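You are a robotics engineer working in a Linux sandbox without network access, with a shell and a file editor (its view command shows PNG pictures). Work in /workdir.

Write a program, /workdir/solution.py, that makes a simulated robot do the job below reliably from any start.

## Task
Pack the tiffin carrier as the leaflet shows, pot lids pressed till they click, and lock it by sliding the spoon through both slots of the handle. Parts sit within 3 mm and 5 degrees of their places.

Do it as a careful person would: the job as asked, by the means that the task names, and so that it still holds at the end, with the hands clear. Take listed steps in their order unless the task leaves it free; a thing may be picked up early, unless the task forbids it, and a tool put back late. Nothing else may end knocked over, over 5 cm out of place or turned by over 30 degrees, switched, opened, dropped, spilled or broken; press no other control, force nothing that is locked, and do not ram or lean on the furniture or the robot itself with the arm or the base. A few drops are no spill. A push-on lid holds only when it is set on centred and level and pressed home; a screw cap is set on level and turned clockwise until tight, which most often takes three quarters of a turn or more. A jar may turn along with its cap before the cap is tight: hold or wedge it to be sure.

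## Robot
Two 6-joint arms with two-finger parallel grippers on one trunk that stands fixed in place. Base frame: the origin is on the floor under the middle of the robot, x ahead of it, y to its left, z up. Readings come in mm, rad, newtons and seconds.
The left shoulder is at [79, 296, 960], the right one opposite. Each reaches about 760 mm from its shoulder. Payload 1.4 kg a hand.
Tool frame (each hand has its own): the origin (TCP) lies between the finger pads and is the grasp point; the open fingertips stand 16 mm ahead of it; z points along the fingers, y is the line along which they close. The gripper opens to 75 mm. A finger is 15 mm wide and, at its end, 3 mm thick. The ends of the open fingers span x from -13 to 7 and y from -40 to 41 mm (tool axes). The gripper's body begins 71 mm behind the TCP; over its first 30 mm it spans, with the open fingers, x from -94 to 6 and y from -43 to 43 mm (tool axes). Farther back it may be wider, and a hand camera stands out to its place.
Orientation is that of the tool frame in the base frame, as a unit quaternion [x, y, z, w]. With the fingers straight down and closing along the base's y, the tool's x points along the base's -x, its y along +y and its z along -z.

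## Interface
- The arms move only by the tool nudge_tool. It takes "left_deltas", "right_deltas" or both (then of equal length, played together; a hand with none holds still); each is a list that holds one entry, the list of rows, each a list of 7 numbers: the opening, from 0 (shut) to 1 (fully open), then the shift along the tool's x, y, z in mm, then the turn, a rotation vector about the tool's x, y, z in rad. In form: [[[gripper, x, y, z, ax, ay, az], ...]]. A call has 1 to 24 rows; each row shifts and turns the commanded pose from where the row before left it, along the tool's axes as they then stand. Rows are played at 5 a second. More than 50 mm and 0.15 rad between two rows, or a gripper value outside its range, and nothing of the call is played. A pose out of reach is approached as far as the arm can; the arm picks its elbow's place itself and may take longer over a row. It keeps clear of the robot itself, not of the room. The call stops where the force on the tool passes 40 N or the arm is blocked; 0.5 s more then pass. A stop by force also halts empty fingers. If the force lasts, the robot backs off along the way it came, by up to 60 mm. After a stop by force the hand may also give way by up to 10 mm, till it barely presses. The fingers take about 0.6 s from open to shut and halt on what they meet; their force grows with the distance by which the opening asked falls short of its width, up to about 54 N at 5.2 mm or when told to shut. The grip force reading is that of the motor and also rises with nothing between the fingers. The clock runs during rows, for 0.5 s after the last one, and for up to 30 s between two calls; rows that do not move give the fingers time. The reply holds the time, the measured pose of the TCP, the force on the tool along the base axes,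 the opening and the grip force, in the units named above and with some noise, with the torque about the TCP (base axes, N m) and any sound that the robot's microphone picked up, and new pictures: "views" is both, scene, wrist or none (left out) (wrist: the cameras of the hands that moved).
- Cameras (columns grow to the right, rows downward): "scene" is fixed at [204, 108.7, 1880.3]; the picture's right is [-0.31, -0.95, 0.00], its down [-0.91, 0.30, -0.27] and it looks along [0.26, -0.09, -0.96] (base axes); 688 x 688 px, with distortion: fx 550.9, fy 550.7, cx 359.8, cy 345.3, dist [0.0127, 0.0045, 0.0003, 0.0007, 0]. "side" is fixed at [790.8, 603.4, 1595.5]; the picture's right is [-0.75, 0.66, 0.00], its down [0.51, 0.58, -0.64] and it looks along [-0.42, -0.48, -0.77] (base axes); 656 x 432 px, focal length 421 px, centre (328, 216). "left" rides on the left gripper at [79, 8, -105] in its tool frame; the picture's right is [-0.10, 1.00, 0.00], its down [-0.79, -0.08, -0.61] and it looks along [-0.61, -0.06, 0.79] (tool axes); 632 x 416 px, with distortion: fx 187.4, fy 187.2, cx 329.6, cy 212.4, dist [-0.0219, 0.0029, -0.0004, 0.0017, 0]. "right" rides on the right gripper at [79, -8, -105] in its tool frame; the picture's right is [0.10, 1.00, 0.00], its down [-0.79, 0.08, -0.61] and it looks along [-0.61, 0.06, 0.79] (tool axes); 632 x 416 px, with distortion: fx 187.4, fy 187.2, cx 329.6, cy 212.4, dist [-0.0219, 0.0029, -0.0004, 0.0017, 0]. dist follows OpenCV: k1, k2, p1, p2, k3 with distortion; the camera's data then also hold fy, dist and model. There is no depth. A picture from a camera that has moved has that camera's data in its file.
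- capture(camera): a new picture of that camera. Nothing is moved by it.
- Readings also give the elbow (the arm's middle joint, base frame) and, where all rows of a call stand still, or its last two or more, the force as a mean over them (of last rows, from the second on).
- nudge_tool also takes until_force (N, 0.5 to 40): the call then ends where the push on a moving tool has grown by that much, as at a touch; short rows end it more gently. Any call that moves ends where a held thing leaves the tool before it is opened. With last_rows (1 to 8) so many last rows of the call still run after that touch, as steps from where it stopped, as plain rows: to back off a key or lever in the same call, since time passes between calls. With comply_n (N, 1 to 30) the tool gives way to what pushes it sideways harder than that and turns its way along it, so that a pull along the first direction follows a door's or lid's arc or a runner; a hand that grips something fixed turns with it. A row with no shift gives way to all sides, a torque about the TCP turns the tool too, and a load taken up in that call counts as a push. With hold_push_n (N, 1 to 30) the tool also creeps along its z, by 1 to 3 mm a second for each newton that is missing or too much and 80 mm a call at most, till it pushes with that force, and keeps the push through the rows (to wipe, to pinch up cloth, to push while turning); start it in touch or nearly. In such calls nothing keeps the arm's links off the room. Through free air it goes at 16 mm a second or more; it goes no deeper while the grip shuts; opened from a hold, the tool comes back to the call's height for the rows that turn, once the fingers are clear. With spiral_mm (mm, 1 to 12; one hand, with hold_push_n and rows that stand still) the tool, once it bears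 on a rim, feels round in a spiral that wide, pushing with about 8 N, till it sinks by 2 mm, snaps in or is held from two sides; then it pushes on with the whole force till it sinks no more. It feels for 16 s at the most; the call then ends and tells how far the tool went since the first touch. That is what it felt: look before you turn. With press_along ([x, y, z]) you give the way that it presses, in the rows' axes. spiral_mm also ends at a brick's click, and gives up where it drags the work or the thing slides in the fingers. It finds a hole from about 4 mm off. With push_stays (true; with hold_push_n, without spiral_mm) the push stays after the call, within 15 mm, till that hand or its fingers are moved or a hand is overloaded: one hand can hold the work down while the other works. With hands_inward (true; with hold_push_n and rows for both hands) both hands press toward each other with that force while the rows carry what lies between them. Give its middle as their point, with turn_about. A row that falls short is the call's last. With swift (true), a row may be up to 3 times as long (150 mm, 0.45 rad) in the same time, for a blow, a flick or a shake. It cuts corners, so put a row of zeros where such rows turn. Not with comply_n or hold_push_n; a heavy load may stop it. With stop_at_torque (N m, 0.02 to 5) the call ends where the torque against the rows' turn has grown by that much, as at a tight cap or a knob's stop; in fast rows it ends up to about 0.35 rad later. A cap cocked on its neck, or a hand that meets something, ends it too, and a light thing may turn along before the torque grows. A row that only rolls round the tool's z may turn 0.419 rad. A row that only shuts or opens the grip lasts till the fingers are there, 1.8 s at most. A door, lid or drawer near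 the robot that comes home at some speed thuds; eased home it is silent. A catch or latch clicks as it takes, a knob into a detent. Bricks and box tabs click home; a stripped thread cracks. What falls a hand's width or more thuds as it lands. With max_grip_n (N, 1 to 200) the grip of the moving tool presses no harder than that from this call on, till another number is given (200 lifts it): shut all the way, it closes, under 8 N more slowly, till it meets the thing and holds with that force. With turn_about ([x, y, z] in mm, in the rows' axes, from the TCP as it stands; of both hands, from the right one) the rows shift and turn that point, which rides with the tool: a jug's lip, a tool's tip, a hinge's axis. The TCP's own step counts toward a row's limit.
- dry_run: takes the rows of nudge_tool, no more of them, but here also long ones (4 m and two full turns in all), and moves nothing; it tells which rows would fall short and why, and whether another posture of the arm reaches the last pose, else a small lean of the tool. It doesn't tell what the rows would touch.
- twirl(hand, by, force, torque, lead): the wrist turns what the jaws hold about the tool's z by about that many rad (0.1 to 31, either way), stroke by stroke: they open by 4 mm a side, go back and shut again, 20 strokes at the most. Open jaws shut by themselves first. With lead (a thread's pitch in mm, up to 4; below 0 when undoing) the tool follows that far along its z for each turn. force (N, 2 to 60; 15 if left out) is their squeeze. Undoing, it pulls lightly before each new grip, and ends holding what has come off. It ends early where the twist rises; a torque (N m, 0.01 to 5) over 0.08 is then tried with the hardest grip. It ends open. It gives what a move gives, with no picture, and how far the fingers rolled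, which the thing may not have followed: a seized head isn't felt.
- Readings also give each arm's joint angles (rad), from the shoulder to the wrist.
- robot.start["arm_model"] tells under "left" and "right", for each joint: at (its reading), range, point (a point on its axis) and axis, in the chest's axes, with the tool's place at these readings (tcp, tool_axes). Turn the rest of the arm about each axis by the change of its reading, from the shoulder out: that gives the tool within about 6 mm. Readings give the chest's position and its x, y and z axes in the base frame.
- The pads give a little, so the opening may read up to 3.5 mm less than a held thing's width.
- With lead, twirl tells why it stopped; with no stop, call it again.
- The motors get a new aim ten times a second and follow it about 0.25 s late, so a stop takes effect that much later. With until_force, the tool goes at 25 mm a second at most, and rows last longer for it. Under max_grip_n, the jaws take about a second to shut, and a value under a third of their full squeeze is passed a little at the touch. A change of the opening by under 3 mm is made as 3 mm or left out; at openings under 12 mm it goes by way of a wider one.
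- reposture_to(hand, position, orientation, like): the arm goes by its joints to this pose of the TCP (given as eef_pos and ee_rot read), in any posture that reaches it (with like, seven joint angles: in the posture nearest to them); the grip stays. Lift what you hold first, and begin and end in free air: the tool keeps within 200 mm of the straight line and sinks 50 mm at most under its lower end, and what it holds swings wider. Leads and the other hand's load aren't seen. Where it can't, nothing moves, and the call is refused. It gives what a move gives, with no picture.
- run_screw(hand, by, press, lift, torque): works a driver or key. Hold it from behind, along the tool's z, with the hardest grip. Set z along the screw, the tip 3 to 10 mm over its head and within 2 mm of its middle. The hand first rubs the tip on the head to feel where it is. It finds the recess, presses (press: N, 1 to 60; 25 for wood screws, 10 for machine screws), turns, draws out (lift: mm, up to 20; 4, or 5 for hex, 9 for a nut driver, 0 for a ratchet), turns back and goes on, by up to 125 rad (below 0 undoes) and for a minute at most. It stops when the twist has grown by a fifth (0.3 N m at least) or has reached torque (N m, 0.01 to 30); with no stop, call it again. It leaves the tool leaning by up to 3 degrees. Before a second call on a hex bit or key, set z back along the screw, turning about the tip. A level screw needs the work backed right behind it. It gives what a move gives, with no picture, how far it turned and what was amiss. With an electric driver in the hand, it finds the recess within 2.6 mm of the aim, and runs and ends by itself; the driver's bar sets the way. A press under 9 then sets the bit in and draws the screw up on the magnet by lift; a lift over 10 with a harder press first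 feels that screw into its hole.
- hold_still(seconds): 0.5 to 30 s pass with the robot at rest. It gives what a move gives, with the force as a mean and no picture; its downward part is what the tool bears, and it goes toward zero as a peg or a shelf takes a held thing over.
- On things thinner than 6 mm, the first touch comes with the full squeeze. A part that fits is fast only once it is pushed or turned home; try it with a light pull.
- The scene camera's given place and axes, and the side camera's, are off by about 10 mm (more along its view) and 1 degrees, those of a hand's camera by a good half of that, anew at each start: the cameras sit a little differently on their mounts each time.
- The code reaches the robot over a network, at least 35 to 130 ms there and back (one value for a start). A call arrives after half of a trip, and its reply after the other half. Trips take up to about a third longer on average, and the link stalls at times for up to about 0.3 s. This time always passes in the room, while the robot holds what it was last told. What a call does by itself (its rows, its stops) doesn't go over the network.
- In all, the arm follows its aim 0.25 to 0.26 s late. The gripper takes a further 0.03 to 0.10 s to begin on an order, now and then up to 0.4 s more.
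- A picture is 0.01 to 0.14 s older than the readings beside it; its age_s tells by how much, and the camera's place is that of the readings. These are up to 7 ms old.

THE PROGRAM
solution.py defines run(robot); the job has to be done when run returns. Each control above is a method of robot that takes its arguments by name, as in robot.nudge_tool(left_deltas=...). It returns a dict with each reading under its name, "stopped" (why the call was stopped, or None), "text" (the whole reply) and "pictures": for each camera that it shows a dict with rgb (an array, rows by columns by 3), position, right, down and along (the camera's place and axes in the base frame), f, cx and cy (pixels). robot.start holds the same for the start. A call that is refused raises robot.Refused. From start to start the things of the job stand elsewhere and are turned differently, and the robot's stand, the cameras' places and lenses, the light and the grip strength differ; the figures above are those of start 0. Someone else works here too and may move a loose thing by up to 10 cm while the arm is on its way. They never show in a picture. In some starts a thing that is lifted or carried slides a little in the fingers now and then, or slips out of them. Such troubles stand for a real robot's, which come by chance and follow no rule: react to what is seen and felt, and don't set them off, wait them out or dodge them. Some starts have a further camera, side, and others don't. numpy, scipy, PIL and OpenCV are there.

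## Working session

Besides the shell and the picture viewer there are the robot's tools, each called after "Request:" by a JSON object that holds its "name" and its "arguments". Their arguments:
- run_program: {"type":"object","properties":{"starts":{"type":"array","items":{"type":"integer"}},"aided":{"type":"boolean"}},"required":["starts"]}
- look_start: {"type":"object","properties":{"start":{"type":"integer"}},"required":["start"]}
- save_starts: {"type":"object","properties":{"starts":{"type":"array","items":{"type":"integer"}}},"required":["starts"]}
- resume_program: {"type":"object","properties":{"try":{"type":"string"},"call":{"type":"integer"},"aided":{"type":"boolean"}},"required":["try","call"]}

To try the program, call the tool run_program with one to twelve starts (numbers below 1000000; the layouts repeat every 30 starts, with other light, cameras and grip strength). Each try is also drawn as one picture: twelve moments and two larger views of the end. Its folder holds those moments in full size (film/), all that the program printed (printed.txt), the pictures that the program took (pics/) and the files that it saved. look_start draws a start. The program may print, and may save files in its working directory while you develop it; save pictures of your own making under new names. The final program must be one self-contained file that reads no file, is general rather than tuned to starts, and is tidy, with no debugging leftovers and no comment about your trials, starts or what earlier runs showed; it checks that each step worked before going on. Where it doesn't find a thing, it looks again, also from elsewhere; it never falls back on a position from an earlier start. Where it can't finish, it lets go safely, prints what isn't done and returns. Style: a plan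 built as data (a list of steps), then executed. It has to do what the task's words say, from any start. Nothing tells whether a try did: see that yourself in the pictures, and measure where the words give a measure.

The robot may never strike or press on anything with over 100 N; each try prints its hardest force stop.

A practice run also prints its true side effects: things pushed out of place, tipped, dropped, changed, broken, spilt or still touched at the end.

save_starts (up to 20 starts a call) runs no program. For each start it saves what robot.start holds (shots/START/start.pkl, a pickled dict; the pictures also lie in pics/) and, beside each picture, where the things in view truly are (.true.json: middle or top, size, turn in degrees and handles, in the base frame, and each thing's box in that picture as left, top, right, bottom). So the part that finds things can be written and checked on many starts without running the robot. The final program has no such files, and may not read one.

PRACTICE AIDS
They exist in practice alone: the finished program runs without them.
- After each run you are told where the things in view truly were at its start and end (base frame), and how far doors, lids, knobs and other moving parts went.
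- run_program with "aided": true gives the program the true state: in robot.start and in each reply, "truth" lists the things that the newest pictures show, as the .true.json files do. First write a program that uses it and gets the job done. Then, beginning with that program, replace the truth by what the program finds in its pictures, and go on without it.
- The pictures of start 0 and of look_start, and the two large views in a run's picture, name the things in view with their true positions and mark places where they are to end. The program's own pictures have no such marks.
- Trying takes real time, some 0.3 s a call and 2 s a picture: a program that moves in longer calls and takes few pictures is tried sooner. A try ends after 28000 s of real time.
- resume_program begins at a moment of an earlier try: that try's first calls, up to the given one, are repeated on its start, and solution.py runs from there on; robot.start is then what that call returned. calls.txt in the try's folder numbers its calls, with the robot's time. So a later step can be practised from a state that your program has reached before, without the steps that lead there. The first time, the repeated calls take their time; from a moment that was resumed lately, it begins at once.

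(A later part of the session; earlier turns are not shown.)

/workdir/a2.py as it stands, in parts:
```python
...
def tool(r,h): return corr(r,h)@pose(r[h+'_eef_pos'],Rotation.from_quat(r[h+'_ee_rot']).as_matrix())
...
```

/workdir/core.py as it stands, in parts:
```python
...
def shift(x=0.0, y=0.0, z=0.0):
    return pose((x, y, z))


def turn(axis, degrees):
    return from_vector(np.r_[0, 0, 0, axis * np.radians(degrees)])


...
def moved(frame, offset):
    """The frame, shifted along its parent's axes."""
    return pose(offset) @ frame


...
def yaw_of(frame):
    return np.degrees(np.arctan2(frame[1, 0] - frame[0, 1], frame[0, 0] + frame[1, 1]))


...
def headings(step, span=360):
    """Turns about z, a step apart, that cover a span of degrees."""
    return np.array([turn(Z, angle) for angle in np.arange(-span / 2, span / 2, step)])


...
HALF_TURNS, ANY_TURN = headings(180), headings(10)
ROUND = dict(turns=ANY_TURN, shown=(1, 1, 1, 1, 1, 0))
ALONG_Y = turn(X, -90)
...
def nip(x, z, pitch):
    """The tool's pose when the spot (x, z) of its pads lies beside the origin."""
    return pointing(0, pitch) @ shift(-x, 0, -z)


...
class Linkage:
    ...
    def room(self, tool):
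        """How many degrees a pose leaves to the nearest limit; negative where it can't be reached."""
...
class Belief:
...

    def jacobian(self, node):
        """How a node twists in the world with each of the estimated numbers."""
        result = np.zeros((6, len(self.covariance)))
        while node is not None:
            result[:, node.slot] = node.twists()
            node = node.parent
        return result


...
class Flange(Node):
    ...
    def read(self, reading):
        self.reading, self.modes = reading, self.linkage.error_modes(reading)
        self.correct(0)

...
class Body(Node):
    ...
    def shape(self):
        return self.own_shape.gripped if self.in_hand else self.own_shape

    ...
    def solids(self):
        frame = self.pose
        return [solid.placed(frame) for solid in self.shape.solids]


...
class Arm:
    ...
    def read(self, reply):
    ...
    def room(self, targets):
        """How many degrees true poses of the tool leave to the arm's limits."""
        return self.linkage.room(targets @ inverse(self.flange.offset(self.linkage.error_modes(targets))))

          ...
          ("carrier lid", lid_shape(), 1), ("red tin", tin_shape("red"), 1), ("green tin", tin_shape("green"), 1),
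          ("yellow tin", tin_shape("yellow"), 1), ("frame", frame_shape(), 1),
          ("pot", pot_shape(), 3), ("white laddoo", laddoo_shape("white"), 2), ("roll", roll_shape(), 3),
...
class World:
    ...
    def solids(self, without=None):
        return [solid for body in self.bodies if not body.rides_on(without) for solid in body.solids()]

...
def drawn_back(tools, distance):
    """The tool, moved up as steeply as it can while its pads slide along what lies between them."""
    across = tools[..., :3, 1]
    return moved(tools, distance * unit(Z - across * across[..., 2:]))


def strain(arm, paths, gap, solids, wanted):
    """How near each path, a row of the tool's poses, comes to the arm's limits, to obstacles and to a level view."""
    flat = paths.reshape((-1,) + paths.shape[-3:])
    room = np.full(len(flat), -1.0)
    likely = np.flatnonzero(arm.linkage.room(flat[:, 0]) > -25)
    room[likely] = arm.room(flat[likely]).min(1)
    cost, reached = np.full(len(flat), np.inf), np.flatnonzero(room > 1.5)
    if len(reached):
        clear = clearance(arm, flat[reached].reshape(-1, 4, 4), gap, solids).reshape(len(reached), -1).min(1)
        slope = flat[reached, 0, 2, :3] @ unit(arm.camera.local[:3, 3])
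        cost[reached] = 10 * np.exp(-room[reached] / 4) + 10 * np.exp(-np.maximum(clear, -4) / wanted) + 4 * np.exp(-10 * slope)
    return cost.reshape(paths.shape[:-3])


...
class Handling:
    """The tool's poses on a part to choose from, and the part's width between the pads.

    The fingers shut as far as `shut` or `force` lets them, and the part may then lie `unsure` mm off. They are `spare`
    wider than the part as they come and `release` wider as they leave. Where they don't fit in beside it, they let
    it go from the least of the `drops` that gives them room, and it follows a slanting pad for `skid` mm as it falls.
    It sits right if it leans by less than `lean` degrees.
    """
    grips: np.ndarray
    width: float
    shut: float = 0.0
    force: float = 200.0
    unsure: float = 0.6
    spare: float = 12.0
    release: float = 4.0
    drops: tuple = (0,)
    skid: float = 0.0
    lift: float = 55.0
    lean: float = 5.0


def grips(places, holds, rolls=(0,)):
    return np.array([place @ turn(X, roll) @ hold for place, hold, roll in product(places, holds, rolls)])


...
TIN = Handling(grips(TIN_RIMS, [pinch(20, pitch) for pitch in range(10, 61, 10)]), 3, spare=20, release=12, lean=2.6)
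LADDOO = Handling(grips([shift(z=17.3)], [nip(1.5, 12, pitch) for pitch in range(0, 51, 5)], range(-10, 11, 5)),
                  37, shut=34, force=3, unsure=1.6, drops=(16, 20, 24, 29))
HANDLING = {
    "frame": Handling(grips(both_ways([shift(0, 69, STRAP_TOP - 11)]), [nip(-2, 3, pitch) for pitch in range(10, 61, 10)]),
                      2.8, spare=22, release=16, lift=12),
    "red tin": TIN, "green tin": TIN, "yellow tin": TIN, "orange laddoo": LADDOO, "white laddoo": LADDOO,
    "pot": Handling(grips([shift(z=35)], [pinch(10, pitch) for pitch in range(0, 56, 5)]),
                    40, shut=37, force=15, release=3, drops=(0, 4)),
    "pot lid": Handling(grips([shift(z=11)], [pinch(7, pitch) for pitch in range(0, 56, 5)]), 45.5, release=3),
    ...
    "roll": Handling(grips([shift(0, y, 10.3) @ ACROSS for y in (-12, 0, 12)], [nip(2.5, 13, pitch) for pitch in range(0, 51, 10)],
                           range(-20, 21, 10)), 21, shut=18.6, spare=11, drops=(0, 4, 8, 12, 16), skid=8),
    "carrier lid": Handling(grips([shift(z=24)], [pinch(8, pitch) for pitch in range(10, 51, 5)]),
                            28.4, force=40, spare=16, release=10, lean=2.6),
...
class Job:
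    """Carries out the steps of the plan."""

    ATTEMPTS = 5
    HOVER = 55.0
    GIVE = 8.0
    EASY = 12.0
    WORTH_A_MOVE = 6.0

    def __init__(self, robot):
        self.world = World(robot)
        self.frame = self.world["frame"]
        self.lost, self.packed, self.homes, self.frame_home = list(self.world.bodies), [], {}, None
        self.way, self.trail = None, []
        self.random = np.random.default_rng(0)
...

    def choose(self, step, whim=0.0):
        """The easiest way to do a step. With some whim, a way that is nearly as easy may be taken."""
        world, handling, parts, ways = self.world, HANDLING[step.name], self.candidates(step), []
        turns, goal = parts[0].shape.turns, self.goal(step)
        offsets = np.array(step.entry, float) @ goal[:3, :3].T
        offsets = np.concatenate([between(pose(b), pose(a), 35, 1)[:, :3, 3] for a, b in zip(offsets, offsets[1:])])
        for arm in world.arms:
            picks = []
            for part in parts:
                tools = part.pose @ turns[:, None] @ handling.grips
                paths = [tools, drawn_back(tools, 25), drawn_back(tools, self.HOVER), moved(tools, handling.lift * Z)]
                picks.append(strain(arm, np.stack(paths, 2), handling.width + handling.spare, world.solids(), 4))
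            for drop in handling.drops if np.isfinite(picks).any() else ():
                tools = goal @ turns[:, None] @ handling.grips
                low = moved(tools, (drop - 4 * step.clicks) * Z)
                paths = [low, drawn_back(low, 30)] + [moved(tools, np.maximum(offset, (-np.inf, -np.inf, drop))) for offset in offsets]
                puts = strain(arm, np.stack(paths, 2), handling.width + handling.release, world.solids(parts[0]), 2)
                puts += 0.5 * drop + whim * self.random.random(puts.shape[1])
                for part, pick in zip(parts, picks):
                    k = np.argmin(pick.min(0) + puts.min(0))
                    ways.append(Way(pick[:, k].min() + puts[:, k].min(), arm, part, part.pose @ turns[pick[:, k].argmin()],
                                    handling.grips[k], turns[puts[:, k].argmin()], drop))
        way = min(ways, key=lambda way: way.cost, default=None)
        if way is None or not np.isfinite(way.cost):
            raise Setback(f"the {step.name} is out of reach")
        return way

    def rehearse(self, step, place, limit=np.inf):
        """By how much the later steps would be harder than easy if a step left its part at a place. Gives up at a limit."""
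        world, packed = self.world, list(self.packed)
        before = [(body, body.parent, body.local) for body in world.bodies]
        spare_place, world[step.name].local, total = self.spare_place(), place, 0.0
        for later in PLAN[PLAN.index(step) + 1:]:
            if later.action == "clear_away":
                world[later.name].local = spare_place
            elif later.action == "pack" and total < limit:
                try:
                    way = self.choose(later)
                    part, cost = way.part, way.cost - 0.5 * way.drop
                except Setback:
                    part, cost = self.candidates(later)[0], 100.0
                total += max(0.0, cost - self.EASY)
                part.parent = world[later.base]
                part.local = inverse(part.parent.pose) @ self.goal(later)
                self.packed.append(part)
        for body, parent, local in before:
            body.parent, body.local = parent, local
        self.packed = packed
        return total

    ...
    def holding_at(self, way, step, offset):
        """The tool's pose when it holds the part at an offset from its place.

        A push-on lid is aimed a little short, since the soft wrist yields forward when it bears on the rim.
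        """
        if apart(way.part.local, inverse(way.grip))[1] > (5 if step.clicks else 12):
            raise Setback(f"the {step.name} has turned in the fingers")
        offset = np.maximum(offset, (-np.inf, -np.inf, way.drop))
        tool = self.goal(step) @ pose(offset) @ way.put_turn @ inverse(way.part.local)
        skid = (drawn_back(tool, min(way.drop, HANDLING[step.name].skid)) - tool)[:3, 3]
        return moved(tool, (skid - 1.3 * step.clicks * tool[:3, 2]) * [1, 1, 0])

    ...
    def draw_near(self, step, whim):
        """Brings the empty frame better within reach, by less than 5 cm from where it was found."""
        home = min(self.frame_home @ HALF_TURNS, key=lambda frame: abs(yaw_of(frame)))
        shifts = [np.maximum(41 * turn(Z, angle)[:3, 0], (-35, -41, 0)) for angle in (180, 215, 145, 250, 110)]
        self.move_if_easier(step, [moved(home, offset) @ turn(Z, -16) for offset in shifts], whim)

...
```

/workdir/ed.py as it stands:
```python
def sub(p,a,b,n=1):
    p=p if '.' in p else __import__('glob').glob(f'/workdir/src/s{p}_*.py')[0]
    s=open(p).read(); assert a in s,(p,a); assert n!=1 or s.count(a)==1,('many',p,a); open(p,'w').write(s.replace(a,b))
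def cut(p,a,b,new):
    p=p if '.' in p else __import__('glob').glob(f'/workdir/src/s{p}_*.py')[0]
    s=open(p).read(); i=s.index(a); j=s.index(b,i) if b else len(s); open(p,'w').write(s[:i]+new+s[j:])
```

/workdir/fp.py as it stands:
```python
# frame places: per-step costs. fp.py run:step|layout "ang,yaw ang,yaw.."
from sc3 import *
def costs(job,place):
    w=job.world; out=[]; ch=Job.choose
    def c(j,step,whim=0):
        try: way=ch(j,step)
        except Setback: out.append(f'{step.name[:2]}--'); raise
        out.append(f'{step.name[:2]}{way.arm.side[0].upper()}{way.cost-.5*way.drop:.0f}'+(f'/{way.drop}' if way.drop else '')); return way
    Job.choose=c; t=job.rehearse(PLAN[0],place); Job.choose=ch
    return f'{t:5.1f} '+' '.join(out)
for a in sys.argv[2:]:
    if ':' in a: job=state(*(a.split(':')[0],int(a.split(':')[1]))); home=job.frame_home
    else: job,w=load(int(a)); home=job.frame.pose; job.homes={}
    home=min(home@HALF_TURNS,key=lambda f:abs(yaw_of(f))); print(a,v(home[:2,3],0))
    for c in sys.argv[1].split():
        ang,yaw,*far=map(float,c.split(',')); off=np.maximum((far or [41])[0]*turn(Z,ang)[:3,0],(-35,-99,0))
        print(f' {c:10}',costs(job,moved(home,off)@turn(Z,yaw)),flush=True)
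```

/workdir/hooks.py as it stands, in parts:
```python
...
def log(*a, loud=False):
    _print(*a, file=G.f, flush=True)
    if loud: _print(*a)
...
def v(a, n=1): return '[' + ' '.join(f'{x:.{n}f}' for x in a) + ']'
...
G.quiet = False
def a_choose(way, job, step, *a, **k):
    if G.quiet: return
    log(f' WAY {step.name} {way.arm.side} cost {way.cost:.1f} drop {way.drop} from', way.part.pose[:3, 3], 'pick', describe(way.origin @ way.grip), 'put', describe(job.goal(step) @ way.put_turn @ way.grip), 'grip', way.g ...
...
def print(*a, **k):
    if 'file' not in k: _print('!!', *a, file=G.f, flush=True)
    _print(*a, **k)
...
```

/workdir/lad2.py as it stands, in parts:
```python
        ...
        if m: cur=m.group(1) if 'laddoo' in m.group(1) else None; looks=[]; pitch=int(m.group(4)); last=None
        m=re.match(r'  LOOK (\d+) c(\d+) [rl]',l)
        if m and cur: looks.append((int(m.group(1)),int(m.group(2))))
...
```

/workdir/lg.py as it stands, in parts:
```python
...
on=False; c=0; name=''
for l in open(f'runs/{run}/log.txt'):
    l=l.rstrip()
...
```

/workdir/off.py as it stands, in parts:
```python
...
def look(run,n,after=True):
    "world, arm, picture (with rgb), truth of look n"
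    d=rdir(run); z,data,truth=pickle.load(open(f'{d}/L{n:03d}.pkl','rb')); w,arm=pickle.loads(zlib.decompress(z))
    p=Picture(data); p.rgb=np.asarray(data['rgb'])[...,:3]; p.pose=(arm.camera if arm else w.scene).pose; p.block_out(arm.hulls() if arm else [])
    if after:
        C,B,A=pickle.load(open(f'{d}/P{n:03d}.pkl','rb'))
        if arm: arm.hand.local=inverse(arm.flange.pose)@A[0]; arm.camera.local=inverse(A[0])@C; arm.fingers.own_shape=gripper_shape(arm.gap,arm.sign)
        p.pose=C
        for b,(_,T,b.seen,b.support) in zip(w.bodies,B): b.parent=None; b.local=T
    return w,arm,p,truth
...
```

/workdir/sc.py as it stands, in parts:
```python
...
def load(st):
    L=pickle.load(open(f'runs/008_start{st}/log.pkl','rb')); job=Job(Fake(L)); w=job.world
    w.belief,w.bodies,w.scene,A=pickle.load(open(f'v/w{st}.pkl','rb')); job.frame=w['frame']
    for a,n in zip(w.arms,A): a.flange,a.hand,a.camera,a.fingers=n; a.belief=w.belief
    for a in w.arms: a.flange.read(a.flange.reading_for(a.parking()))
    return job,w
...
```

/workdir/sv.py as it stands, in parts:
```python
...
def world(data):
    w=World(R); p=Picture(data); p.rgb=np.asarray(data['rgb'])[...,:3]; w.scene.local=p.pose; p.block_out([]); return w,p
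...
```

```bash
cd /workdir; export OMP_NUM_THREADS=1; python3 lad.py roll 029 2>&1 | cut -c1-200 | head -50; python3 - <<'E'
import pickle,glob,numpy as np
for d in sorted(glob.glob('runs/029*')):
    L=sorted(glob.glob(d+'/L*.pkl'))[-1]; t=pickle.load(open(L,'rb'))[2]
    T={x['name']:x for x in t}
    if 'green tin' in T and 'carrier lid' in T: print(d,[(n[:5],T[n]['centre'],T[n]['yaw'],T[n]['tilt']) for n in ('red tin','green tin','carrier lid') if n in T])
print(t[0], [x for x in t if 'roll' in x['name']][:1])
E
```

```text
029:55 r r d8 h73 p41 r-11 [34  0] pre 1.1 1.1 post 1.4 0.1 tilt 1
029:55 r r d8 h73 p31 r-10 [0 0] pre 1.9 0.6 post 1.9 0.6 tilt 1
029:55 r r d8 h74 p41 r10 [-34   0] pre 0.4 -2.7 post 0.1 -1.7 tilt 1
029:63 r r d8 h79 p39 r-21 [34  0] pre -1.5 3.0 post -1.4 2.0 tilt 1
029:63 r r d8 h79 p40 r-10 [0 0] pre -2.3 1.6 post -3.1 0.5 tilt 1
029:63 r r d16 h79 p30 r-10 [-34   0] pre -2.2 0.3 post -1.6 -2.6 tilt 1
029:65 r r d8 h78 p30 r-11 [34  0] pre -1.8 1.0 post -0.6 0.3 tilt 1
029:65 r r d8 h78 p40 r-0 [0 0] pre -1.7 -1.4 post -1.8 -1.4 tilt 1
029:65 r r d8 h78 p40 r10 [-34   0] pre -3.1 -2.1 post -2.2 -1.8 tilt 1
029:68 r r d8 h117 p19 r-20 [34  0] pre -1.0 0.0 post -0.1 -0.4 tilt 1
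029:68 r r d8 h117 p19 r-20 [0 0] pre -0.4 1.3 post 0.0 0.0 tilt 1
029:68 r r d16 h-63 p1 r10 [-34   0] pre -1.1 0.9 post -1.6 2.3 tilt 1
029:73 r r d8 h72 p41 r-10 [34  0] pre 0.8 2.0 post -0.2 -1.4 tilt 1
029:73 r r d8 h72 p31 r-10 [0 0] pre -0.3 1.0 post 0.0 0.0 tilt 1
029:73 r r d8 h73 p41 r10 [-34   0] pre -0.2 -0.8 post -0.4 0.2 tilt 1
029:78 r r d8 h67 p19 r-10 [34  0] pre 0.3 2.6 post 0.3 2.6 tilt 1
029:78 r r d8 h67 p19 r0 [0 0] pre 0.3 -31.4 post 0.3 -31.4 tilt 1
029:78 r r d8 h67 p19 r10 [-34   0] pre -0.9 -34.4 post -0.9 -34.4 tilt 1
029:82 r r d8 h88 p40 r-10 [34  0] pre 0.6 1.0 post 0.6 1.0 tilt 0
029:82 r r d8 h88 p30 r-10 [0 0] pre 0.9 3.0 post 1.0 2.0 tilt 0
029:82 r r d8 h88 p40 r10 [-34   0] pre 0.5 -2.0 post 0.4 -1.0 tilt 0
029:89 r r d8 h75 p39 r-11 [34  0] pre 0.9 2.0 post 1.4 0.1 tilt 1
029:89 r r d8 h75 p40 r-10 [0 0] pre 1.7 1.5 post 2.2 -0.4 tilt 1
029:89 r r d16 h74 p40 r-1 [-34   0] pre 1.5 0.8 post 1.8 -0.2 tilt 1
[-0.24  0.68 -0.08  0.03] [1.39 1.56 1.38 1.35] [0.51 1.2 ]
runs/029_start55 [('red t', [546.0, -47.0, 791.0], -105.0, 0), ('green', [547.0, -47.0, 842.0], -106.0, 1), ('carri', [547.0, -47.0, 926.0], -42.0, 1)]
runs/029_start60 [('red t', [789.0, 292.0, 791.0], -174.0, 0), ('green', [789.0, 292.0, 842.0], -174.0, 1), ('carri', [566.0, 344.0, 771.0], 144.0, 0)]
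runs/029_start61 [('red t', [533.0, -57.0, 791.0], -101.0, 0), ('green', [534.0, -57.0, 842.0], -101.0, 1), ('carri', [600.0, 136.0, 771.0], -1.0, 0)]
runs/029_start63 [('red t', [551.0, 32.0, 791.0], -101.0, 0), ('green', [551.0, 32.0, 842.0], -102.0, 1), ('carri', [547.0, 30.0, 925.0], 7.0, 1)]
runs/029_start65 [('red t', [504.0, -39.0, 791.0], -101.0, 0), ('green', [504.0, -40.0, 842.0], -102.0, 1), ('carri', [503.0, -39.0, 925.0], -20.0, 1)]
runs/029_start68 [('red t', [511.0, 5.0, 791.0], -63.0, 0), ('green', [512.0, 4.0, 842.0], -63.0, 1), ('carri', [512.0, 4.0, 926.0], -10.0, 1)]
runs/029_start73 [('red t', [549.0, -76.0, 791.0], -106.0, 0), ('green', [550.0, -75.0, 842.0], -106.0, 1), ('carri', [549.0, -76.0, 926.0], 23.0, 1)]
runs/029_start78 [('red t', [448.0, -33.0, 791.0], -114.0, 0), ('green', [449.0, -34.0, 842.0], -113.0, 1), ('carri', [449.0, -33.0, 926.0], -36.0, 1)]
runs/029_start82 [('red t', [482.0, 50.0, 791.0], -91.0, 0), ('green', [482.0, 50.0, 841.0], -91.0, 0), ('carri', [481.0, 51.0, 924.0], 36.0, 0)]
runs/029_start89 [('red t', [546.0, 2.0, 791.0], -106.0, 0), ('green', [547.0, 1.0, 842.0], -106.0, 1), ('carri', [547.0, 3.0, 925.0], -31.0, 1)]
{'name': 'red tin', 'centre': [546.0, 2.0, 791.0], 'size': [152.0, 132.0, 56.0], 'yaw': -106.0, 'tilt': 0, 'foot_top_z': [763.0, 819.0]} [{'name': 'pitha roll', 'centre': [580.0, -7.0, 878.0], 'size': [72.0, 21.0, 20.0], 'yaw': 74.0, 'tilt': 1, 'foot_top_z': [868.0, 889.0]}]
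```

```bash
cd /workdir; export OMP_NUM_THREADS=1; cat > t.py <<'E'
from off import *
import re
A=[]
for d in sorted(glob.glob('runs/029*')+glob.glob('runs/028*')):
    txt=open(d+'/log.txt').read()
    if 'STEP 20' not in txt: continue
    seg=txt[txt.index('STEP 17'):txt.index('STEP 20')]; looks=[int(x) for x in re.findall(r'LOOK (\d+)',seg)]
    offs=[]; 
    for n in looks:
        C,B,_=pickle.load(open(f'{d}/P{n:03d}.pkl','rb')); D={b[0]:b for b in B}
        F=min(D['frame'][1]@HALF_TURNS,key=lambda f:abs(yaw_of(f)))
        if D['yellow tin'][2]>200: offs.append(np.r_[F[:3,:3].T@(D['yellow tin'][1]-D['green tin'][1])[:3,3],F[:3,:3].T@(D['yellow tin'][1]-F)[:3,3]])
    offs=np.array(offs)
    # mean truth of green over the looks
    tr=[pickle.load(open(f'{d}/L{n:03d}.pkl','rb'))[2] for n in looks]
    G_=[t for T in tr for t in T if t['name']=='green tin'][-1]; R=turn(Z,(G_['yaw']+180)%180-90)[:3,:3]
    rolls=[[R.T@(np.array(t['centre'])-G_['centre']) for t in T if 'roll' in t['name'] and t['centre'][2]>870 and t['centre'][2]<882] for T in tr]
    rolls=max(rolls[::-1],key=len); y=offs[:,:2].mean(0)
    out=[r[:2]-y-[34*round(r[0]/34),0] for r in sorted(rolls,key=lambda r:-r[0])]
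    print(d[5:],'yellow-green',v(y),'sd',v(offs[:,:2].std(0)),'y-frame',v(offs[:,3:5].mean(0)),'rolls',*map(v,out)); 
    if '029' in d: A+=out
A=np.array(A); print(A.mean(0),A.std(0))
E
python3 t.py
```

```text
!! 028_start32 yellow-green [0.8 0.2] sd [0.1 0.0] y-frame [2.1 0.8] rolls [1.2 -2.2] [-0.8 1.8] [-2.8 0.8]
028_start32 yellow-green [0.8 0.2] sd [0.1 0.0] y-frame [2.1 0.8] rolls [1.2 -2.2] [-0.8 1.8] [-2.8 0.8]
!! 028_start33 yellow-green [-0.3 2.3] sd [0.0 0.1] y-frame [0.9 1.7] rolls [1.0 -1.4] [2.1 -0.8] [-0.3 1.0]
028_start33 yellow-green [-0.3 2.3] sd [0.0 0.1] y-frame [0.9 1.7] rolls [1.0 -1.4] [2.1 -0.8] [-0.3 1.0]
!! 028_start34 yellow-green [-1.0 -0.2] sd [0.1 0.1] y-frame [1.2 0.5] rolls [-0.3 -0.6] [-0.1 -2.4] [-2.5 -3.1]
028_start34 yellow-green [-1.0 -0.2] sd [0.1 0.1] y-frame [1.2 0.5] rolls [-0.3 -0.6] [-0.1 -2.4] [-2.5 -3.1]
!! 028_start46 yellow-green [0.6 -0.4] sd [0.0 0.0] y-frame [1.5 0.2] rolls [-0.1 -0.2] [-0.8 -1.8] [-1.1 1.1]
028_start46 yellow-green [0.6 -0.4] sd [0.0 0.0] y-frame [1.5 0.2] rolls [-0.1 -0.2] [-0.8 -1.8] [-1.1 1.1]
!! 029_start55 yellow-green [-0.2 0.9] sd [0.1 0.0] y-frame [0.4 1.7] rolls [0.1 0.5] [-0.4 1.0] [1.9 -0.8]
029_start55 yellow-green [-0.2 0.9] sd [0.1 0.0] y-frame [0.4 1.7] rolls [0.1 0.5] [-0.4 1.0] [1.9 -0.8]
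!! 029_start63 yellow-green [-0.5 -2.5] sd [0.2 0.1] y-frame [0.1 -0.8] rolls [-2.5 0.9] [-2.0 -0.1] [3.2 0.9]
029_start63 yellow-green [-0.5 -2.5] sd [0.2 0.1] y-frame [0.1 -0.8] rolls [-2.5 0.9] [-2.0 -0.1] [3.2 0.9]
!! 029_start65 yellow-green [0.0 -0.6] sd [0.1 0.1] y-frame [0.4 0.0] rolls [-0.3 0.0] [1.3 -1.2] [1.8 -1.6]
029_start65 yellow-green [0.0 -0.6] sd [0.1 0.1] y-frame [0.4 0.0] rolls [-0.3 0.0] [1.3 -1.2] [1.8 -1.6]
!! 029_start68 yellow-green [0.2 -0.2] sd [0.2 0.2] y-frame [0.6 -0.4] rolls [-2.0 -0.4] [-2.4 0.3] [2.1 1.8]
029_start68 yellow-green [0.2 -0.2] sd [0.2 0.2] y-frame [0.6 -0.4] rolls [-2.0 -0.4] [-2.4 0.3] [2.1 1.8]
!! 029_start73 yellow-green [-0.5 0.8] sd [0.1 0.1] y-frame [0.3 0.4] rolls [2.0 -1.1] [0.5 -0.8] [0.3 -1.3]
029_start73 yellow-green [-0.5 0.8] sd [0.1 0.1] y-frame [0.3 0.4] rolls [2.0 -1.1] [0.5 -0.8] [0.3 -1.3]
!! 029_start78 yellow-green [0.4 0.3] sd [0.0 0.0] y-frame [0.6 0.3] rolls [-3.0 -0.1] [0.0 -1.3] [0.0 -0.5]
029_start78 yellow-green [0.4 0.3] sd [0.0 0.0] y-frame [0.6 0.3] rolls [-3.0 -0.1] [0.0 -1.3] [0.0 -0.5]
!! 029_start82 yellow-green [-0.2 1.3] sd [0.1 0.1] y-frame [-0.9 0.2] rolls [-0.9 -0.7] [-1.9 -0.3] [1.1 -0.9]
029_start82 yellow-green [-0.2 1.3] sd [0.1 0.1] y-frame [-0.9 0.2] rolls [-0.9 -0.7] [-1.9 -0.3] [1.1 -0.9]
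!! 029_start89 yellow-green [0.2 1.1] sd [0.1 0.1] y-frame [1.8 0.6] rolls [-0.2 0.3] [0.3 1.1] [0.0 0.7]
029_start89 yellow-green [0.2 1.1] sd [0.1 0.1] y-frame [1.8 0.6] rolls [-0.2 0.3] [0.3 1.1] [0.0 0.7]
!! [-0.  -0.1] [1.6 0.9]
[-0.  -0.1] [1.6 0.9]
```

```bash
cd /workdir; export OMP_NUM_THREADS=1; python3 lad.py roll 028 026 025 024 2>&1 | cut -c1-200 | head -50
```

```text
024:0 r r d16 h78 p40 r-1 [-34   0] pre -5.1 -0.3 post -4.3 0.9 tilt 1
024:0 r r d8 h79 p41 r-1 [0 0] pre -1.0 -0.2 post -1.0 -0.2 tilt 1
024:0 r r d8 h79 p41 r-10 [34  0] pre 1.0 0.5 post 1.2 -0.5 tilt 1
024:13 r r d12 h79 p29 r0 [-34   0] pre -4.9 1.0 post -2.6 -0.6 tilt 1
024:13 r r d8 h79 p39 r-0 [0 0] pre 1.0 0.2 post 1.0 0.2 tilt 1
024:13 r r d8 h79 p39 r-10 [34  0] pre 0.8 -0.7 post 0.8 -0.7 tilt 1
024:2 r r d8 h47 p21 r9 [-34   0] pre -1.0 -0.7 post 1.2 1.3 tilt 1
024:2 r r d8 h47 p21 r-0 [0 0] pre 1.2 35.3 post 1.2 35.3 tilt 1
024:2 r r d8 h47 p21 r-10 [34  0] pre -0.7 34.7 post -0.7 34.7 tilt 1
024:22 r r d16 h89 p39 r-1 [-34   0] pre -1.0 1.0 post -0.0 1.0 tilt 1
024:22 r r d8 h89 p39 r-1 [0 0] pre -1.0 -0.0 post -1.0 -0.0 tilt 1
024:22 r r d8 h89 p40 r-11 [34  0] pre -1.0 -0.0 post -1.0 -1.0 tilt 1
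024:9 r r d16 h62 p39 r1 [-34   0] pre -1.6 -1.3 post -0.3 0.5 tilt 1
024:9 r r d4 h61 p39 r-9 [0 0] pre -2.2 -0.1 post -1.7 -1.0 tilt 1
024:9 r r d12 h62 p39 r-9 [34  0] pre -1.0 -2.3 post 0.3 -4.9 tilt 1
026:31 r r d8 h69 p40 r10 [-34   0] pre -3.8 -0.3 post -3.8 -0.4 tilt 0
026:31 r r d8 h69 p40 r-10 [0 0] pre -2.6 1.2 post -2.2 0.3 tilt 0
026:31 r r d8 h69 p40 r-10 [34  0] pre -3.2 35.1 post -2.8 34.3 tilt 0
026:33 r r d12 h89 p39 r-19 [0 0] pre 5.1 -4.9 post 5.1 -4.9 tilt 1
026:35 r r d8 h82 p41 r9 [-34   0] pre -3.1 1.1 post -3.2 2.1 tilt 1
026:35 r r d8 h82 p31 r-1 [0 0] pre -1.9 35.1 post -2.0 36.1 tilt 1
026:35 r r d8 h82 p31 r-11 [34  0] pre -0.7 69.1 post -405.9 84.8 tilt 1
026:37 r r d12 h78 p39 r9 [-34   0] pre -0.6 0.5 post 0.9 2.9 tilt 1
026:37 r r d8 h78 p40 r-1 [0 0] pre -1.2 34.5 post 0.4 36.9 tilt 1
026:37 r r d8 h78 p40 r-11 [34  0] pre -1.8 68.5 post -407.6 53.8 tilt 1
026:43 r r d8 h80 p28 r-10 [0 0] pre 0.0 0.0 post 0.2 -1.0 tilt 2
026:43 r r d8 h80 p38 r-10 [34  0] pre -0.9 1.4 post -0.9 1.5 tilt 2
026:52 r r d16 h91 p39 r-1 [-34   0] pre -0.0 -1.0 post -1.0 1.0 tilt 1
026:52 r r d8 h91 p40 r-11 [0 0] pre -0.0 -1.0 post -0.0 -2.0 tilt 1
026:52 r r d8 h91 p40 r-11 [34  0] pre 0.6 32.0 post -1.0 0.0 tilt 1
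028:32 r r d8 h88 p31 r9 [-34   0] pre 1.0 0.0 post 0.9 2.0 tilt 1
028:32 r r d8 h90 p31 r-1 [0 0] pre 2.0 0.0 post 2.0 0.0 tilt 1
028:32 r r d8 h90 p21 r-11 [34  0] pre -2.0 -2.0 post -2.0 -2.0 tilt 1
028:33 r r d16 h76 p40 r-0 [-34   0] pre 3.3 0.7 post 3.3 0.7 tilt 1
028:33 r r d4 h75 p40 r-10 [0 0] pre 1.0 0.3 post 1.5 -1.7 tilt 1
028:33 r r d8 h75 p40 r-20 [34  0] pre 1.6 0.6 post 0.8 -0.7 tilt 1
028:34 r r d8 h68 p20 r9 [-34   0] pre -1.8 -0.2 post -3.3 3.5 tilt 1
028:34 r r d8 h67 p20 r-0 [0 0] pre -2.6 1.1 post -2.6 1.1 tilt 1
028:34 r r d8 h68 p20 r-10 [34  0] pre -0.8 1.3 post -0.8 1.3 tilt 1
028:46 r r d8 h69 p30 r10 [-34   0] pre -0.8 -1.1 post 0.7 0.5 tilt 1
028:46 r r d8 h69 p30 r-0 [0 0] pre -2.2 0.2 post -2.2 0.2 tilt 1
028:46 r r d8 h69 p30 r-11 [34  0] pre -1.0 0.4 post -0.7 -0.5 tilt 1
[-0.75 -0.15 -0.43 -0.03] [2.07 1.21 1.99 1.75] [0.79 1.33]
```

```bash
cd /workdir; export OMP_NUM_THREADS=1; python3 lad.py laddoo 029 028 2>&1 | cut -c1-200 | awk '{print $1,$3,$4,$5,$6,$7,$(NF-7),$(NF-6),$(NF-5),$(NF-4),$(NF-3),$(NF-2)}' | column -t | head -70
```

```text
bash: column: command not found
```

```bash
cd /workdir; export OMP_NUM_THREADS=1; python3 lad.py laddoo 029 028 2>&1 | cut -c1-100 | head -70
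```

```text
028:32 o r d24 h80 p41 r-5 [ 0 35] pre -0.2 1.0 post 0.0 0.0 tilt 1
028:32 o r d24 h100 p10 r-6 [  0 -35] pre -1.0 0.2 post -1.0 0.2 tilt 1
028:32 w r d20 h0 p26 r1 [35  0] pre 0.0 0.0 post 0.0 1.0 tilt 1
028:32 w r d16 h0 p26 r6 [-35   0] pre 0.0 0.0 post 0.0 0.0 tilt 1
028:33 o r d24 h64 p44 r-5 [ 0 35] pre 0.5 -2.4 post 0.4 -2.4 tilt 1
028:33 o r d29 h-17 p50 r-6 [  0 -35] pre 1.0 6.7 post 0.3 5.4 tilt 1
028:33 w r d24 h-3 p45 r4 [35  0] pre 0.9 0.9 post 0.9 1.0 tilt 1
028:33 w r d20 h-4 p35 r4 [-35   0] pre 1.0 1.2 post 1.0 2.2 tilt 1
028:34 o r d24 h57 p39 r-6 [ 0 35] pre 0.4 0.4 post 0.4 0.4 tilt 1
028:34 o r d20 h67 p14 r4 [  0 -35] pre -0.5 -0.3 post -0.5 -0.3 tilt 1
028:34 w r d24 h-23 p30 r-6 [35  0] pre -0.5 -0.1 post -1.4 -0.4 tilt 1
028:34 w r d20 h-23 p31 r-1 [-35   0] pre 0.8 -0.8 post 0.8 -0.9 tilt 1
028:46 o r d24 h79 p39 r5 [ 0 35] pre 1.4 -0.2 post 1.4 -0.2 tilt 1
028:46 o r d20 h79 p14 r-5 [  0 -35] pre -0.2 -0.6 post -0.4 0.4 tilt 1
028:46 w r d24 h-11 p30 r4 [35  0] pre -0.6 -0.6 post -0.4 -1.6 tilt 1
028:46 w r d20 h-21 p26 r-1 [-35   0] pre -1.8 0.9 post -1.4 -0.0 tilt 1
029:55 o r d24 h66 p41 r-10 [ 0 35] pre -2.4 0.5 post -1.5 1.0 tilt 1
029:55 o r d29 h-23 p45 r-9 [  0 -35] pre -1.4 -0.6 post -1.4 -0.6 tilt 1
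029:55 w r d24 h-14 p41 r1 [35  0] pre -0.8 -0.7 post -0.8 -0.7 tilt 1
029:55 w r d20 h-14 p36 r1 [-35   0] pre -0.4 1.5 post -0.4 1.5 tilt 1
029:60 o l d29 h-16 p51 r9 [  0 -35] pre -86.5 -551.6 post -86.5 -551.6 tilt 1
029:63 o r d29 h58 p41 r-10 [ 0 35] pre 0.5 0.6 post 1.0 -0.2 tilt 1
029:63 o r d29 h-12 p45 r-9 [  0 -35] pre 0.4 -0.7 post 0.4 -0.7 tilt 1
029:63 w r d29 h-1 p46 r0 [35  0] pre -0.2 -0.7 post 5.0 -13.6 tilt 1
029:63 w r d20 h-2 p36 r6 [-35   0] pre -0.8 -0.3 post -0.8 -0.3 tilt 1
029:65 o r d24 h63 p39 r-5 [ 0 35] pre -0.4 -0.6 post -0.9 0.2 tilt 1
029:65 o r d24 h84 p9 r-10 [  0 -35] pre 0.5 1.4 post 0.5 1.4 tilt 1
029:65 w r d24 h-17 p35 r-1 [35  0] pre -0.8 0.4 post -1.8 0.2 tilt 1
029:65 w r d16 h-17 p25 r-6 [-35   0] pre -2.1 -0.7 post -2.1 -0.7 tilt 1
029:68 o r d29 h70 p39 r-10 [ 0 35] pre 0.0 0.0 post 0.0 0.0 tilt 1
029:68 o r d24 h-0 p40 r-11 [  0 -35] pre -2.0 1.0 post -2.0 1.0 tilt 1
029:68 w r d24 h26 p34 r-1 [35  0] pre -0.1 0.8 post -0.1 0.8 tilt 1
029:68 w r d20 h26 p20 r-1 [-35   0] pre -0.8 -0.4 post -0.8 -0.4 tilt 1
029:73 o r d20 h53 p41 r-10 [ 0 35] pre -0.3 -0.7 post -0.9 0.1 tilt 1
029:73 o r d29 h-26 p45 r-9 [  0 -35] pre -0.2 -0.5 post -0.1 -0.4 tilt 1
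029:73 w r d24 h-17 p35 r6 [35  0] pre -0.2 -1.5 post -0.2 -1.5 tilt 1
029:73 w r d20 h-17 p35 r1 [-35   0] pre -0.2 -0.7 post 0.8 -0.4 tilt 1
029:78 o r d20 h57 p39 r-5 [ 0 35] pre -0.8 -0.9 post -0.8 -1.0 tilt 1
029:78 o r d24 h78 p9 r-10 [  0 -35] pre 0.1 0.4 post 0.2 0.4 tilt 1
029:78 w r d20 h-23 p20 r-1 [35  0] pre -1.0 -0.8 post -1.0 -0.8 tilt 1
029:78 w r d20 h-23 p25 r-1 [-35   0] pre 0.1 0.4 post 0.5 -0.5 tilt 1
029:82 o r d24 h78 p40 r-10 [ 0 35] pre -0.9 -0.6 post 8.7 -6.8 tilt 0
029:82 o r d24 h129 p0 r-10 [  0 -35] pre -0.5 0.9 post -0.5 0.9 tilt 0
029:82 w r d24 h-1 p40 r0 [35  0] pre -0.0 0.6 post -0.0 0.6 tilt 0
029:82 w r d20 h-1 p30 r5 [-35   0] pre -0.0 0.4 post -0.0 0.4 tilt 0
029:89 o r d24 h64 p40 r-6 [ 0 35] pre 0.0 0.7 post 0.1 0.7 tilt 1
029:89 o r d24 h-16 p46 r-10 [  0 -35] pre -0.2 -0.4 post -0.2 -0.4 tilt 1
029:89 w r d24 h-5 p41 r-0 [35  0] pre 0.4 -0.3 post 1.3 0.8 tilt 1
029:89 w r d20 h-16 p36 r-1 [-35   0] pre -0.4 0.2 post -0.4 0.2 tilt 1
[-0.3  -0.01 -0.27  0.02] [0.79 0.79 0.85 0.85] [0.35 0.47]
```

```bash
cd /workdir; export OMP_NUM_THREADS=1; cp -r src src_old7; cat > t.py <<'E'
from ed import *
# snapshots of the belief
sub('5','''    def jacobian(self, node):''','''    def snapshot(self):
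        return self.covariance.copy(), [dict(vars(node)) for node in self.nodes]

    def restore(self, snapshot):
        self.covariance = snapshot[0].copy()
        for node, fields in zip(self.nodes, snapshot[1]):
            vars(node).update(fields)

    def jacobian(self, node):''')
# finer turns for pots and their lids
sub('2','ROUND = dict(turns=ANY_TURN,','ROUND = dict(turns=headings(5),')
# reserve in rehearsals
sub('8','def strain(arm, paths, gap, solids, wanted):','def strain(arm, paths, gap, solids, wanted, reserve=0.0):')
sub('8','room[likely] = arm.room(flat[likely]).min(1)','room[likely] = arm.room(flat[likely]).min(1) - reserve')
sub('9','''    def choose(self, step, whim=0.0):
        """The easiest way to do a step. With some whim, a way that is nearly as easy may be taken."""''','''    def choose(self, step, whim=0.0, reserve=0.0):
        """The easiest way to do a step that keeps a reserve to the arm's limits.

        With some whim, a way that is nearly as easy may be taken.
        """''')
sub('9','handling.width + handling.release, world.solids(parts[0]), 2)','handling.width + handling.release, world.solids(parts[0]), 2, reserve)')
sub('9','puts += 0.5 * drop + whim * self.random.random(puts.shape[1])','puts += drop * (handling.fragility + 0.8 * np.abs(tools[..., 2, 1])) + whim * self.random.random(puts.shape[1])')
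sub('9','way = self.choose(later)','way = self.choose(later, reserve=2)')
sub('9','way.cost - 0.5 * way.drop','way.cost')
E
echo; cat ed.py; cat build.sh
```

```text
def sub(p,a,b,n=1):
    p=p if '.' in p else __import__('glob').glob(f'/workdir/src/s{p}_*.py')[0]
    s=open(p).read(); assert a in s,(p,a); assert n!=1 or s.count(a)==1,('many',p,a); open(p,'w').write(s.replace(a,b))
def cut(p,a,b,new):
    p=p if '.' in p else __import__('glob').glob(f'/workdir/src/s{p}_*.py')[0]
    s=open(p).read(); i=s.index(a); j=s.index(b,i) if b else len(s); open(p,'w').write(s[:i]+new+s[j:])
#!/bin/bash
# core.py = the final program; with an argument, solution.py = core + dev hooks
cd /workdir
cat src/s[0-9]*.py | python3 -c "import sys; print(sys.stdin.read().rstrip())" > core.py
if [ "$1" = final ]; then cp core.py solution.py; elif [ -n "$1" ]; then cat core.py "$@" > solution.py; fi
```

```bash
cd /workdir; export OMP_NUM_THREADS=1; cat > t.py <<'E'
from ed import *
sub('5','''    def jacobian(self, node):''','''    def snapshot(self):
        return self.covariance.copy(), [dict(vars(node)) for node in self.nodes]

    def restore(self, snapshot):
        self.covariance = snapshot[0].copy()
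        for node, fields in zip(self.nodes, snapshot[1]):
            vars(node).update(fields)

    def jacobian(self, node):''')
sub('2','ROUND = dict(turns=ANY_TURN,','ROUND = dict(turns=headings(5),')
sub('8','def strain(arm, paths, gap, solids, wanted):','def strain(arm, paths, gap, solids, wanted, reserve=0.0):')
sub('8','room[likely] = arm.room(flat[likely]).min(1)','room[likely] = arm.room(flat[likely]).min(1) - reserve')
sub('9','''    def choose(self, step, whim=0.0):
        """The easiest way to do a step. With some whim, a way that is nearly as easy may be taken."""''','''    def choose(self, step, whim=0.0, reserve=0.0):
        """The easiest way to do a step that keeps a reserve to the arm's limits.

        With some whim, a way that is nearly as easy may be taken.
        """''')
sub('9','handling.width + handling.release, world.solids(parts[0]), 2)','handling.width + handling.release, world.solids(parts[0]), 2, reserve)')
sub('9','puts += 0.5 * drop + whim * self.random.random(puts.shape[1])','puts += drop_cost + 0.8 * drop * np.abs(tools[..., 2, 1]) + whim * self.random.random(puts.shape[1])')
sub('9','for drop in handling.drops if np.isfinite(picks).any() else ():','for drop, drop_cost in handling.drops if np.isfinite(picks).any() else ():')
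sub('9','way = self.choose(later)','way = self.choose(later, reserve=2)')
sub('9','way.cost - 0.5 * way.drop','way.cost')
sub('9','drops: tuple = (0,)','drops: tuple = ((0, 0),)')
sub('9','''Where they don't fit in beside it, they let
    it go from the least of the `drops` that gives them room, and it follows a slanting pad for `skid` mm as it falls.''','''Where they don't fit in beside it, they let
    it go from one of the `drops`, each a height and its cost. It keeps a share `skid` of the pads' slant as it falls.''')
cut('9','LADDOO = ','HANDLING = ','''LADDOO = Handling(grips([shift(z=17.3)], [nip(3.5, 13.5, pitch) for pitch in range(0, 51, 5)], range(-10, 11, 5)),
                  37, shut=34, force=3, unsure=1.6, release=3, drops=((14, 0), (17, 1), (20, 2.5), (23, 6), (27, 11)))
''')
sub('9','drops=(0, 4))','drops=((0, 0), (4, 2)))')
sub('9','''range(-20, 21, 10)), 21, shut=18.6, spare=11, drops=(0, 4, 8, 12, 16), skid=8),''','''range(-20, 21, 10)),
                     21, shut=18.6, spare=11, drops=((0, 0), (4, 1), (8, 2), (12, 5), (16, 8)), skid=0.8),''')
sub('9','''        skid = (drawn_back(tool, min(way.drop, HANDLING[step.name].skid)) - tool)[:3, 3]
        return moved(tool, (skid - 1.3 * step.clicks * tool[:3, 2]) * [1, 1, 0])''','''        skid = HANDLING[step.name].skid * way.drop * np.clip(tool[2, 1], -0.17, 0.17) * tool[:3, 1]
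        return moved(tool, (skid + 1.3 * step.clicks * tool[:3, 2]) * [-1, -1, 0])''')
sub('9','EASY = 12.0','EASY = 10.0')
sub('9','for angle in (180, 215, 145, 250, 110)]','for angle in (180, 200, 160, 215, 145, 232, 250, 110)]')
E
python3 t.py; ./build.sh; sed -i 's/def c(j,step,whim=0):/def c(j,step,whim=0,reserve=0):/; s/way=ch(j,step)/way=ch(j,step,0,reserve)/; s/{way.cost-.5\*way.drop:.0f}/{way.cost:.0f}/' fp.py; sed -i 's/def a_choose(way, job, step, \*a, \*\*k):/def a_choose(way, job, step, *a, **k):/' hooks.py
(timeout 550 python3 fp.py "180,-16 200,-16 215,-16 232,-16 160,-16 145,-16" 029_start61:1 029_start73:1 029_start65:1 2>&1 | grep -v REHE > /tmp/a.txt  &  timeout 550 python3 fp.py "180,-16 200,-16 215,-16 232,-16 250,-16 160,-16" 029_start89:1 029_start63:1 029_start60:1 2>&1 | grep -v REHE > /tmp/b.txt ; wait); cat /tmp/a.txt /tmp/b.txt
```

```text
029_start61:1 [565 -44]
 180,-16     31.0 reL9 poL13/4 poR8 poR3 poR29 poR10 poR4 grL7 diR13 orR9/17 orR15/20 whR8/20 whR6/17 yeR2 roR9/8 roR8/8 roR11/8 caL8 haL2 spR2
 200,-16     11.9 reL11 poL13/4 poR8 poR3 poR12 poR10 poR4 grL9 diR13 orR9/17 orR14/20 whR7/20 whR6/17 yeR2 roR9/8 roR7/8 roR10/8 caL10 haL3 spR2
 215,-16     13.5 reL12 poL13/4 poR8 poR3 poR10 poR10 poR4 grL11 diR13 orR9/17 orR14/20 whR7/20 whR6/17 yeR2 roR9/8 roR7/8 roR10/8 caL10 haL3 spR3
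 232,-16     44.5 reL12 poL16/4 poR8 poR3 poR13 poR10 poR4 grL34 diR13 orR9/17 orR14/20 whR7/20 whR6/17 yeR2 roR9/8 roR8/8 roR11/8 caL12 haL3 spR3
 160,-16     38.4 reL8 poL17/4 poR8 poR3 poR31 poR10 poR4 grL7 diR13 orR9/17 orR15/20 whR9/20 whR6/17 yeR2 roR10/8 roR8/8 roR13/8 caL8 haL2 spR2
 145,-16     47.7 reL8 poL20/4 poR8 poR4 poR34 poR10 poR4 grL7 diR13 orR9/17 orR16/23 whR9/20 whR7/17 yeR2 roR11/8 roR8/8 roR14/16 caL7 haL2 spR2
029_start73:1 [579 -95]
 180,-16     53.7 reR54 poR9 poR8 poR3 poR8 poR10 poR4 grL13 diR12 orR9/17 orR14/20 whR7/20 whR7/17 yeR1 roR8/8 roR7/8 roR9/8 caR8 haR3 spR3
 200,-16     31.7 reL22 poR8 poR8 poR3 poR7 poR10 poR4 grL23 diR12 orR9/17 orR14/20 whR7/20 whR7/17 yeR1 roR8/8 roR7/8 roR9/8 caR8 haR3 spR4
 215,-16     48.1 reR35 poR8 poR8 poR3 poR7 poR10 poR4 grL26 diR12 orR9/17 orR14/20 whR7/20 whR7/17 yeR1 roR8/8 roR7/8 roR9/8 caR8 haR3 spR5
 232,-16     53.6 reR12 poR9 poR8 poR3 poR8 poR10 poR4 grL55 diR12 orR9/17 orR14/20 whR7/20 whR7/17 yeR1 roR9/8 roR7/8 roR9/8 caR8 haR3 spR7
 160,-16     13.5 reL16 poR11 poR8 poR3 poR8 poR10 poR4 grL11 diR12 orR9/17 orR14/20 whR7/20 whR7/17 yeR1 roR9/8 roR7/8 roR9/8 caR8 haL3 spR3
 145,-16     12.2 reR12 poR13 poR8 poR3 poR10 poR10 poR4 grL10 diR12 orR9/17 orR14/20 whR7/20 whR7/17 yeR2 roR9/8 roR7/8 roR10/8 caR8 haL3 spR3
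029_start65:1 [508 -17]
 180,-16      2.7 reL5 poR7 poR8 poL3 poR7 poR10 poR4 grL2 diR11 orR9/17 orR11/20 whR6/17 whR6/17 yeR1 roR7/8 roR5/8 roR8/8 caL6 haL3 spR2
 200,-16      2.6 reL5 poR7 poR8 poR3 poR7 poR10 poR4 grL2 diR11 orR9/17 orR11/20 whR6/17 whR6/17 yeR1 roR7/8 roR5/8 roR8/8 caL6 haL3 spR2
 215,-16      2.6 reL6 poR7 poR8 poR3 poR7 poR10 poR3 grL2 diR11 orR9/17 orR11/20 whR6/17 whR6/17 yeR1 roR7/8 roR5/8 roR8/8 caL6 haL3 spR2
 232,-16      2.6 reL5 poR7 poR8 poR3 poR7 poR10 poR4 grL3 diR11 orR9/17 orR11/20 whR6/17 whR6/17 yeR1 roR7/8 roR5/8 roR8/8 caL6 haL3 spR2
 160,-16      2.8 reL5 poR7 poR8 poL3 poR7 poR10 poR4 grL2 diR11 orR9/17 orR11/20 whR6/20 whR6/17 yeR1 roR7/8 roR6/8 roR8/8 caL6 haL3 spR2
 145,-16      3.1 reL5 poR8 poR8 poL3 poR7 poR10 poR4 grL2 diR11 orR9/17 orR12/20 whR7/20 whR6/17 yeR1 roR8/8 roR6/8 roR8/8 caL6 haL3 spR2
029_start89:1 [577 -10]
 180,-16     27.5 reL9 poL10 poR8 poR4 poL18 poR10 poR5 grL4 diR13 orR9/17 orR17/23 whR10/20 whR7/17 yeR2 roR14/8 roR9/8 roR15/16 caL7 haL2 spR2
 200,-16     24.0 reL9 poL10 poR8 poR4 poL18 poR10 poR4 grL4 diR13 orR9/17 orR16/23 whR9/20 whR7/17 yeR2 roR12/8 roR8/8 roR15/16 caL8 haL2 spR2
 215,-16     23.4 reL10 poL11 poR8 poR4 poL18 poR10 poR4 grL6 diR13 orR9/17 orR16/20 whR9/20 whR7/17 yeR2 roR11/8 roR8/8 roR14/16 caL8 haL2 spR2
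 232,-16     27.6 reL10 poL12/4 poR8 poR4 poL19 poR10 poR4 grL10 diR13 orR9/17 orR16/20 whR9/20 whR7/17 yeR2 roR13/8 roR8/8 roR15/16 caL9 haL3 spR3
 250,-16     46.4 reL12 poL14/4 poR8 poR4 poL23 poR10 poR5 grL13 diR13 orR9/17 orR16/23 whR10/20 whR7/17 yeR2 roR19/8 roR9/8 roR15/16 caL11 haL3 spR3
 160,-16     45.2 reL9 poL12 poR8 poR5 poL25 poR11 poR5 grL3 diR13 orR10/17 orR17/23 whR11/20 whR9/20 yeR2 roR21/8 roR9/8 roR15/16 caL7 haL2 spR3
029_start63:1 [578 51]
 180,-16    147.0 reL4 poL10/4 poR9 poL3 poL15 poR13 poR12 grL3 diR14 orR13/20 orR23/23 whR20/20 whR13/20 yeL2 roR40/8 roR27 roR67/8 caL6 haL2 spR3
 200,-16    114.0 reL7 poL10/4 poR9 poL4 poL16 poR13 poR8 grL3 diR14 orR12/20 orR23/23 whR17/20 whR13/20 yeL2 roR26/12 roR15/8 roR65/8 caL6 haL2 spR3
 215,-16    106.8 reL7 poL10/4 poR9 poL4 poL16 poR13 poR7 grL3 diR14 orR12/20 orR22/23 whR16/20 whR12/17 yeL2 roR25/12 roR13/8 roR64/8 caL6 haL2 spR3
 232,-16    111.9 reL7 poL11/4 poR9 poL4 poL16 poR13 poR7 grL5 diR14 orR12/20 orR22/23 whR16/20 whR12/17 yeL3 roR26/12 roR15/8 roR65/8 caL6 haL2 spR3
 250,-16    163.2 reL8 poL11/4 poR9 poL5 poL17 poR13 poR8 grL15 diR14 orR13/20 orR22/23 whR17/20 whR12/17 yeL6 roR40/8 roR27 roR80 caL7 haL2 spR5
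 160,-16    190.6 reL4 poL11 poR9 poL3 poL14 poR13 poR24 grL3 diR15 orR14/20 orR24/23 whR28/23 whR15/23 yeL2 roR43/8 roR31/12 roR79 caL6 haL2 spR4
029_start60:1 [523 101]
 180,-16     47.8 reL3 poL4 poR8 poL2 poL13 poR12 poL5 grL1 diR12 orR10/20 orR22/23 whR16/20 whR13/20 yeL1 roR23/12 roR10/8 roR17/16 caL5 haL2 spR2
 200,-16     30.8 reL3 poL4 poR8 poL2 poL13 poR11 poL5 grL1 diR12 orR10/17 orR21/23 whR14/20 whR12/20 yeL1 roR14/8 roR9/8 roR15/16 caL5 haL2 spR2
 215,-16     26.3 reL3 poL5 poR8 poL2 poL13 poR10 poL5 grL1 diR12 orR9/17 orR21/23 whR13/20 whR11/20 yeL1 roR12/8 roR9/8 roR15/8 caL5 haL2 spR2
 232,-16     26.8 reL2 poL8 poR8 poL3 poL13 poR10 poL5 grL2 diR12 orR9/17 orR21/23 whR12/20 whR11/17 yeL1 roR13/8 roR9/8 roR15/16 caL5 haL2 spR2
 250,-16     39.2 reL2 poL9 poR8 poL3 poL13 poR11 poL5 grL2 diR12 orR10/20 orR21/23 whR13/20 whR11/17 yeL1 roR23/12 roR9/8 roR16/16 caL5 haL2 spR2
 160,-16     68.4 reL3 poL4 poR8 poL2 poL15 poR12 poL5 grL1 diR12 orR11/20 orR24/23 whR21/20 whR15/23 yeL1 roR25/12 roR13/8 roR21/16 caL5 haL2 spR2
```

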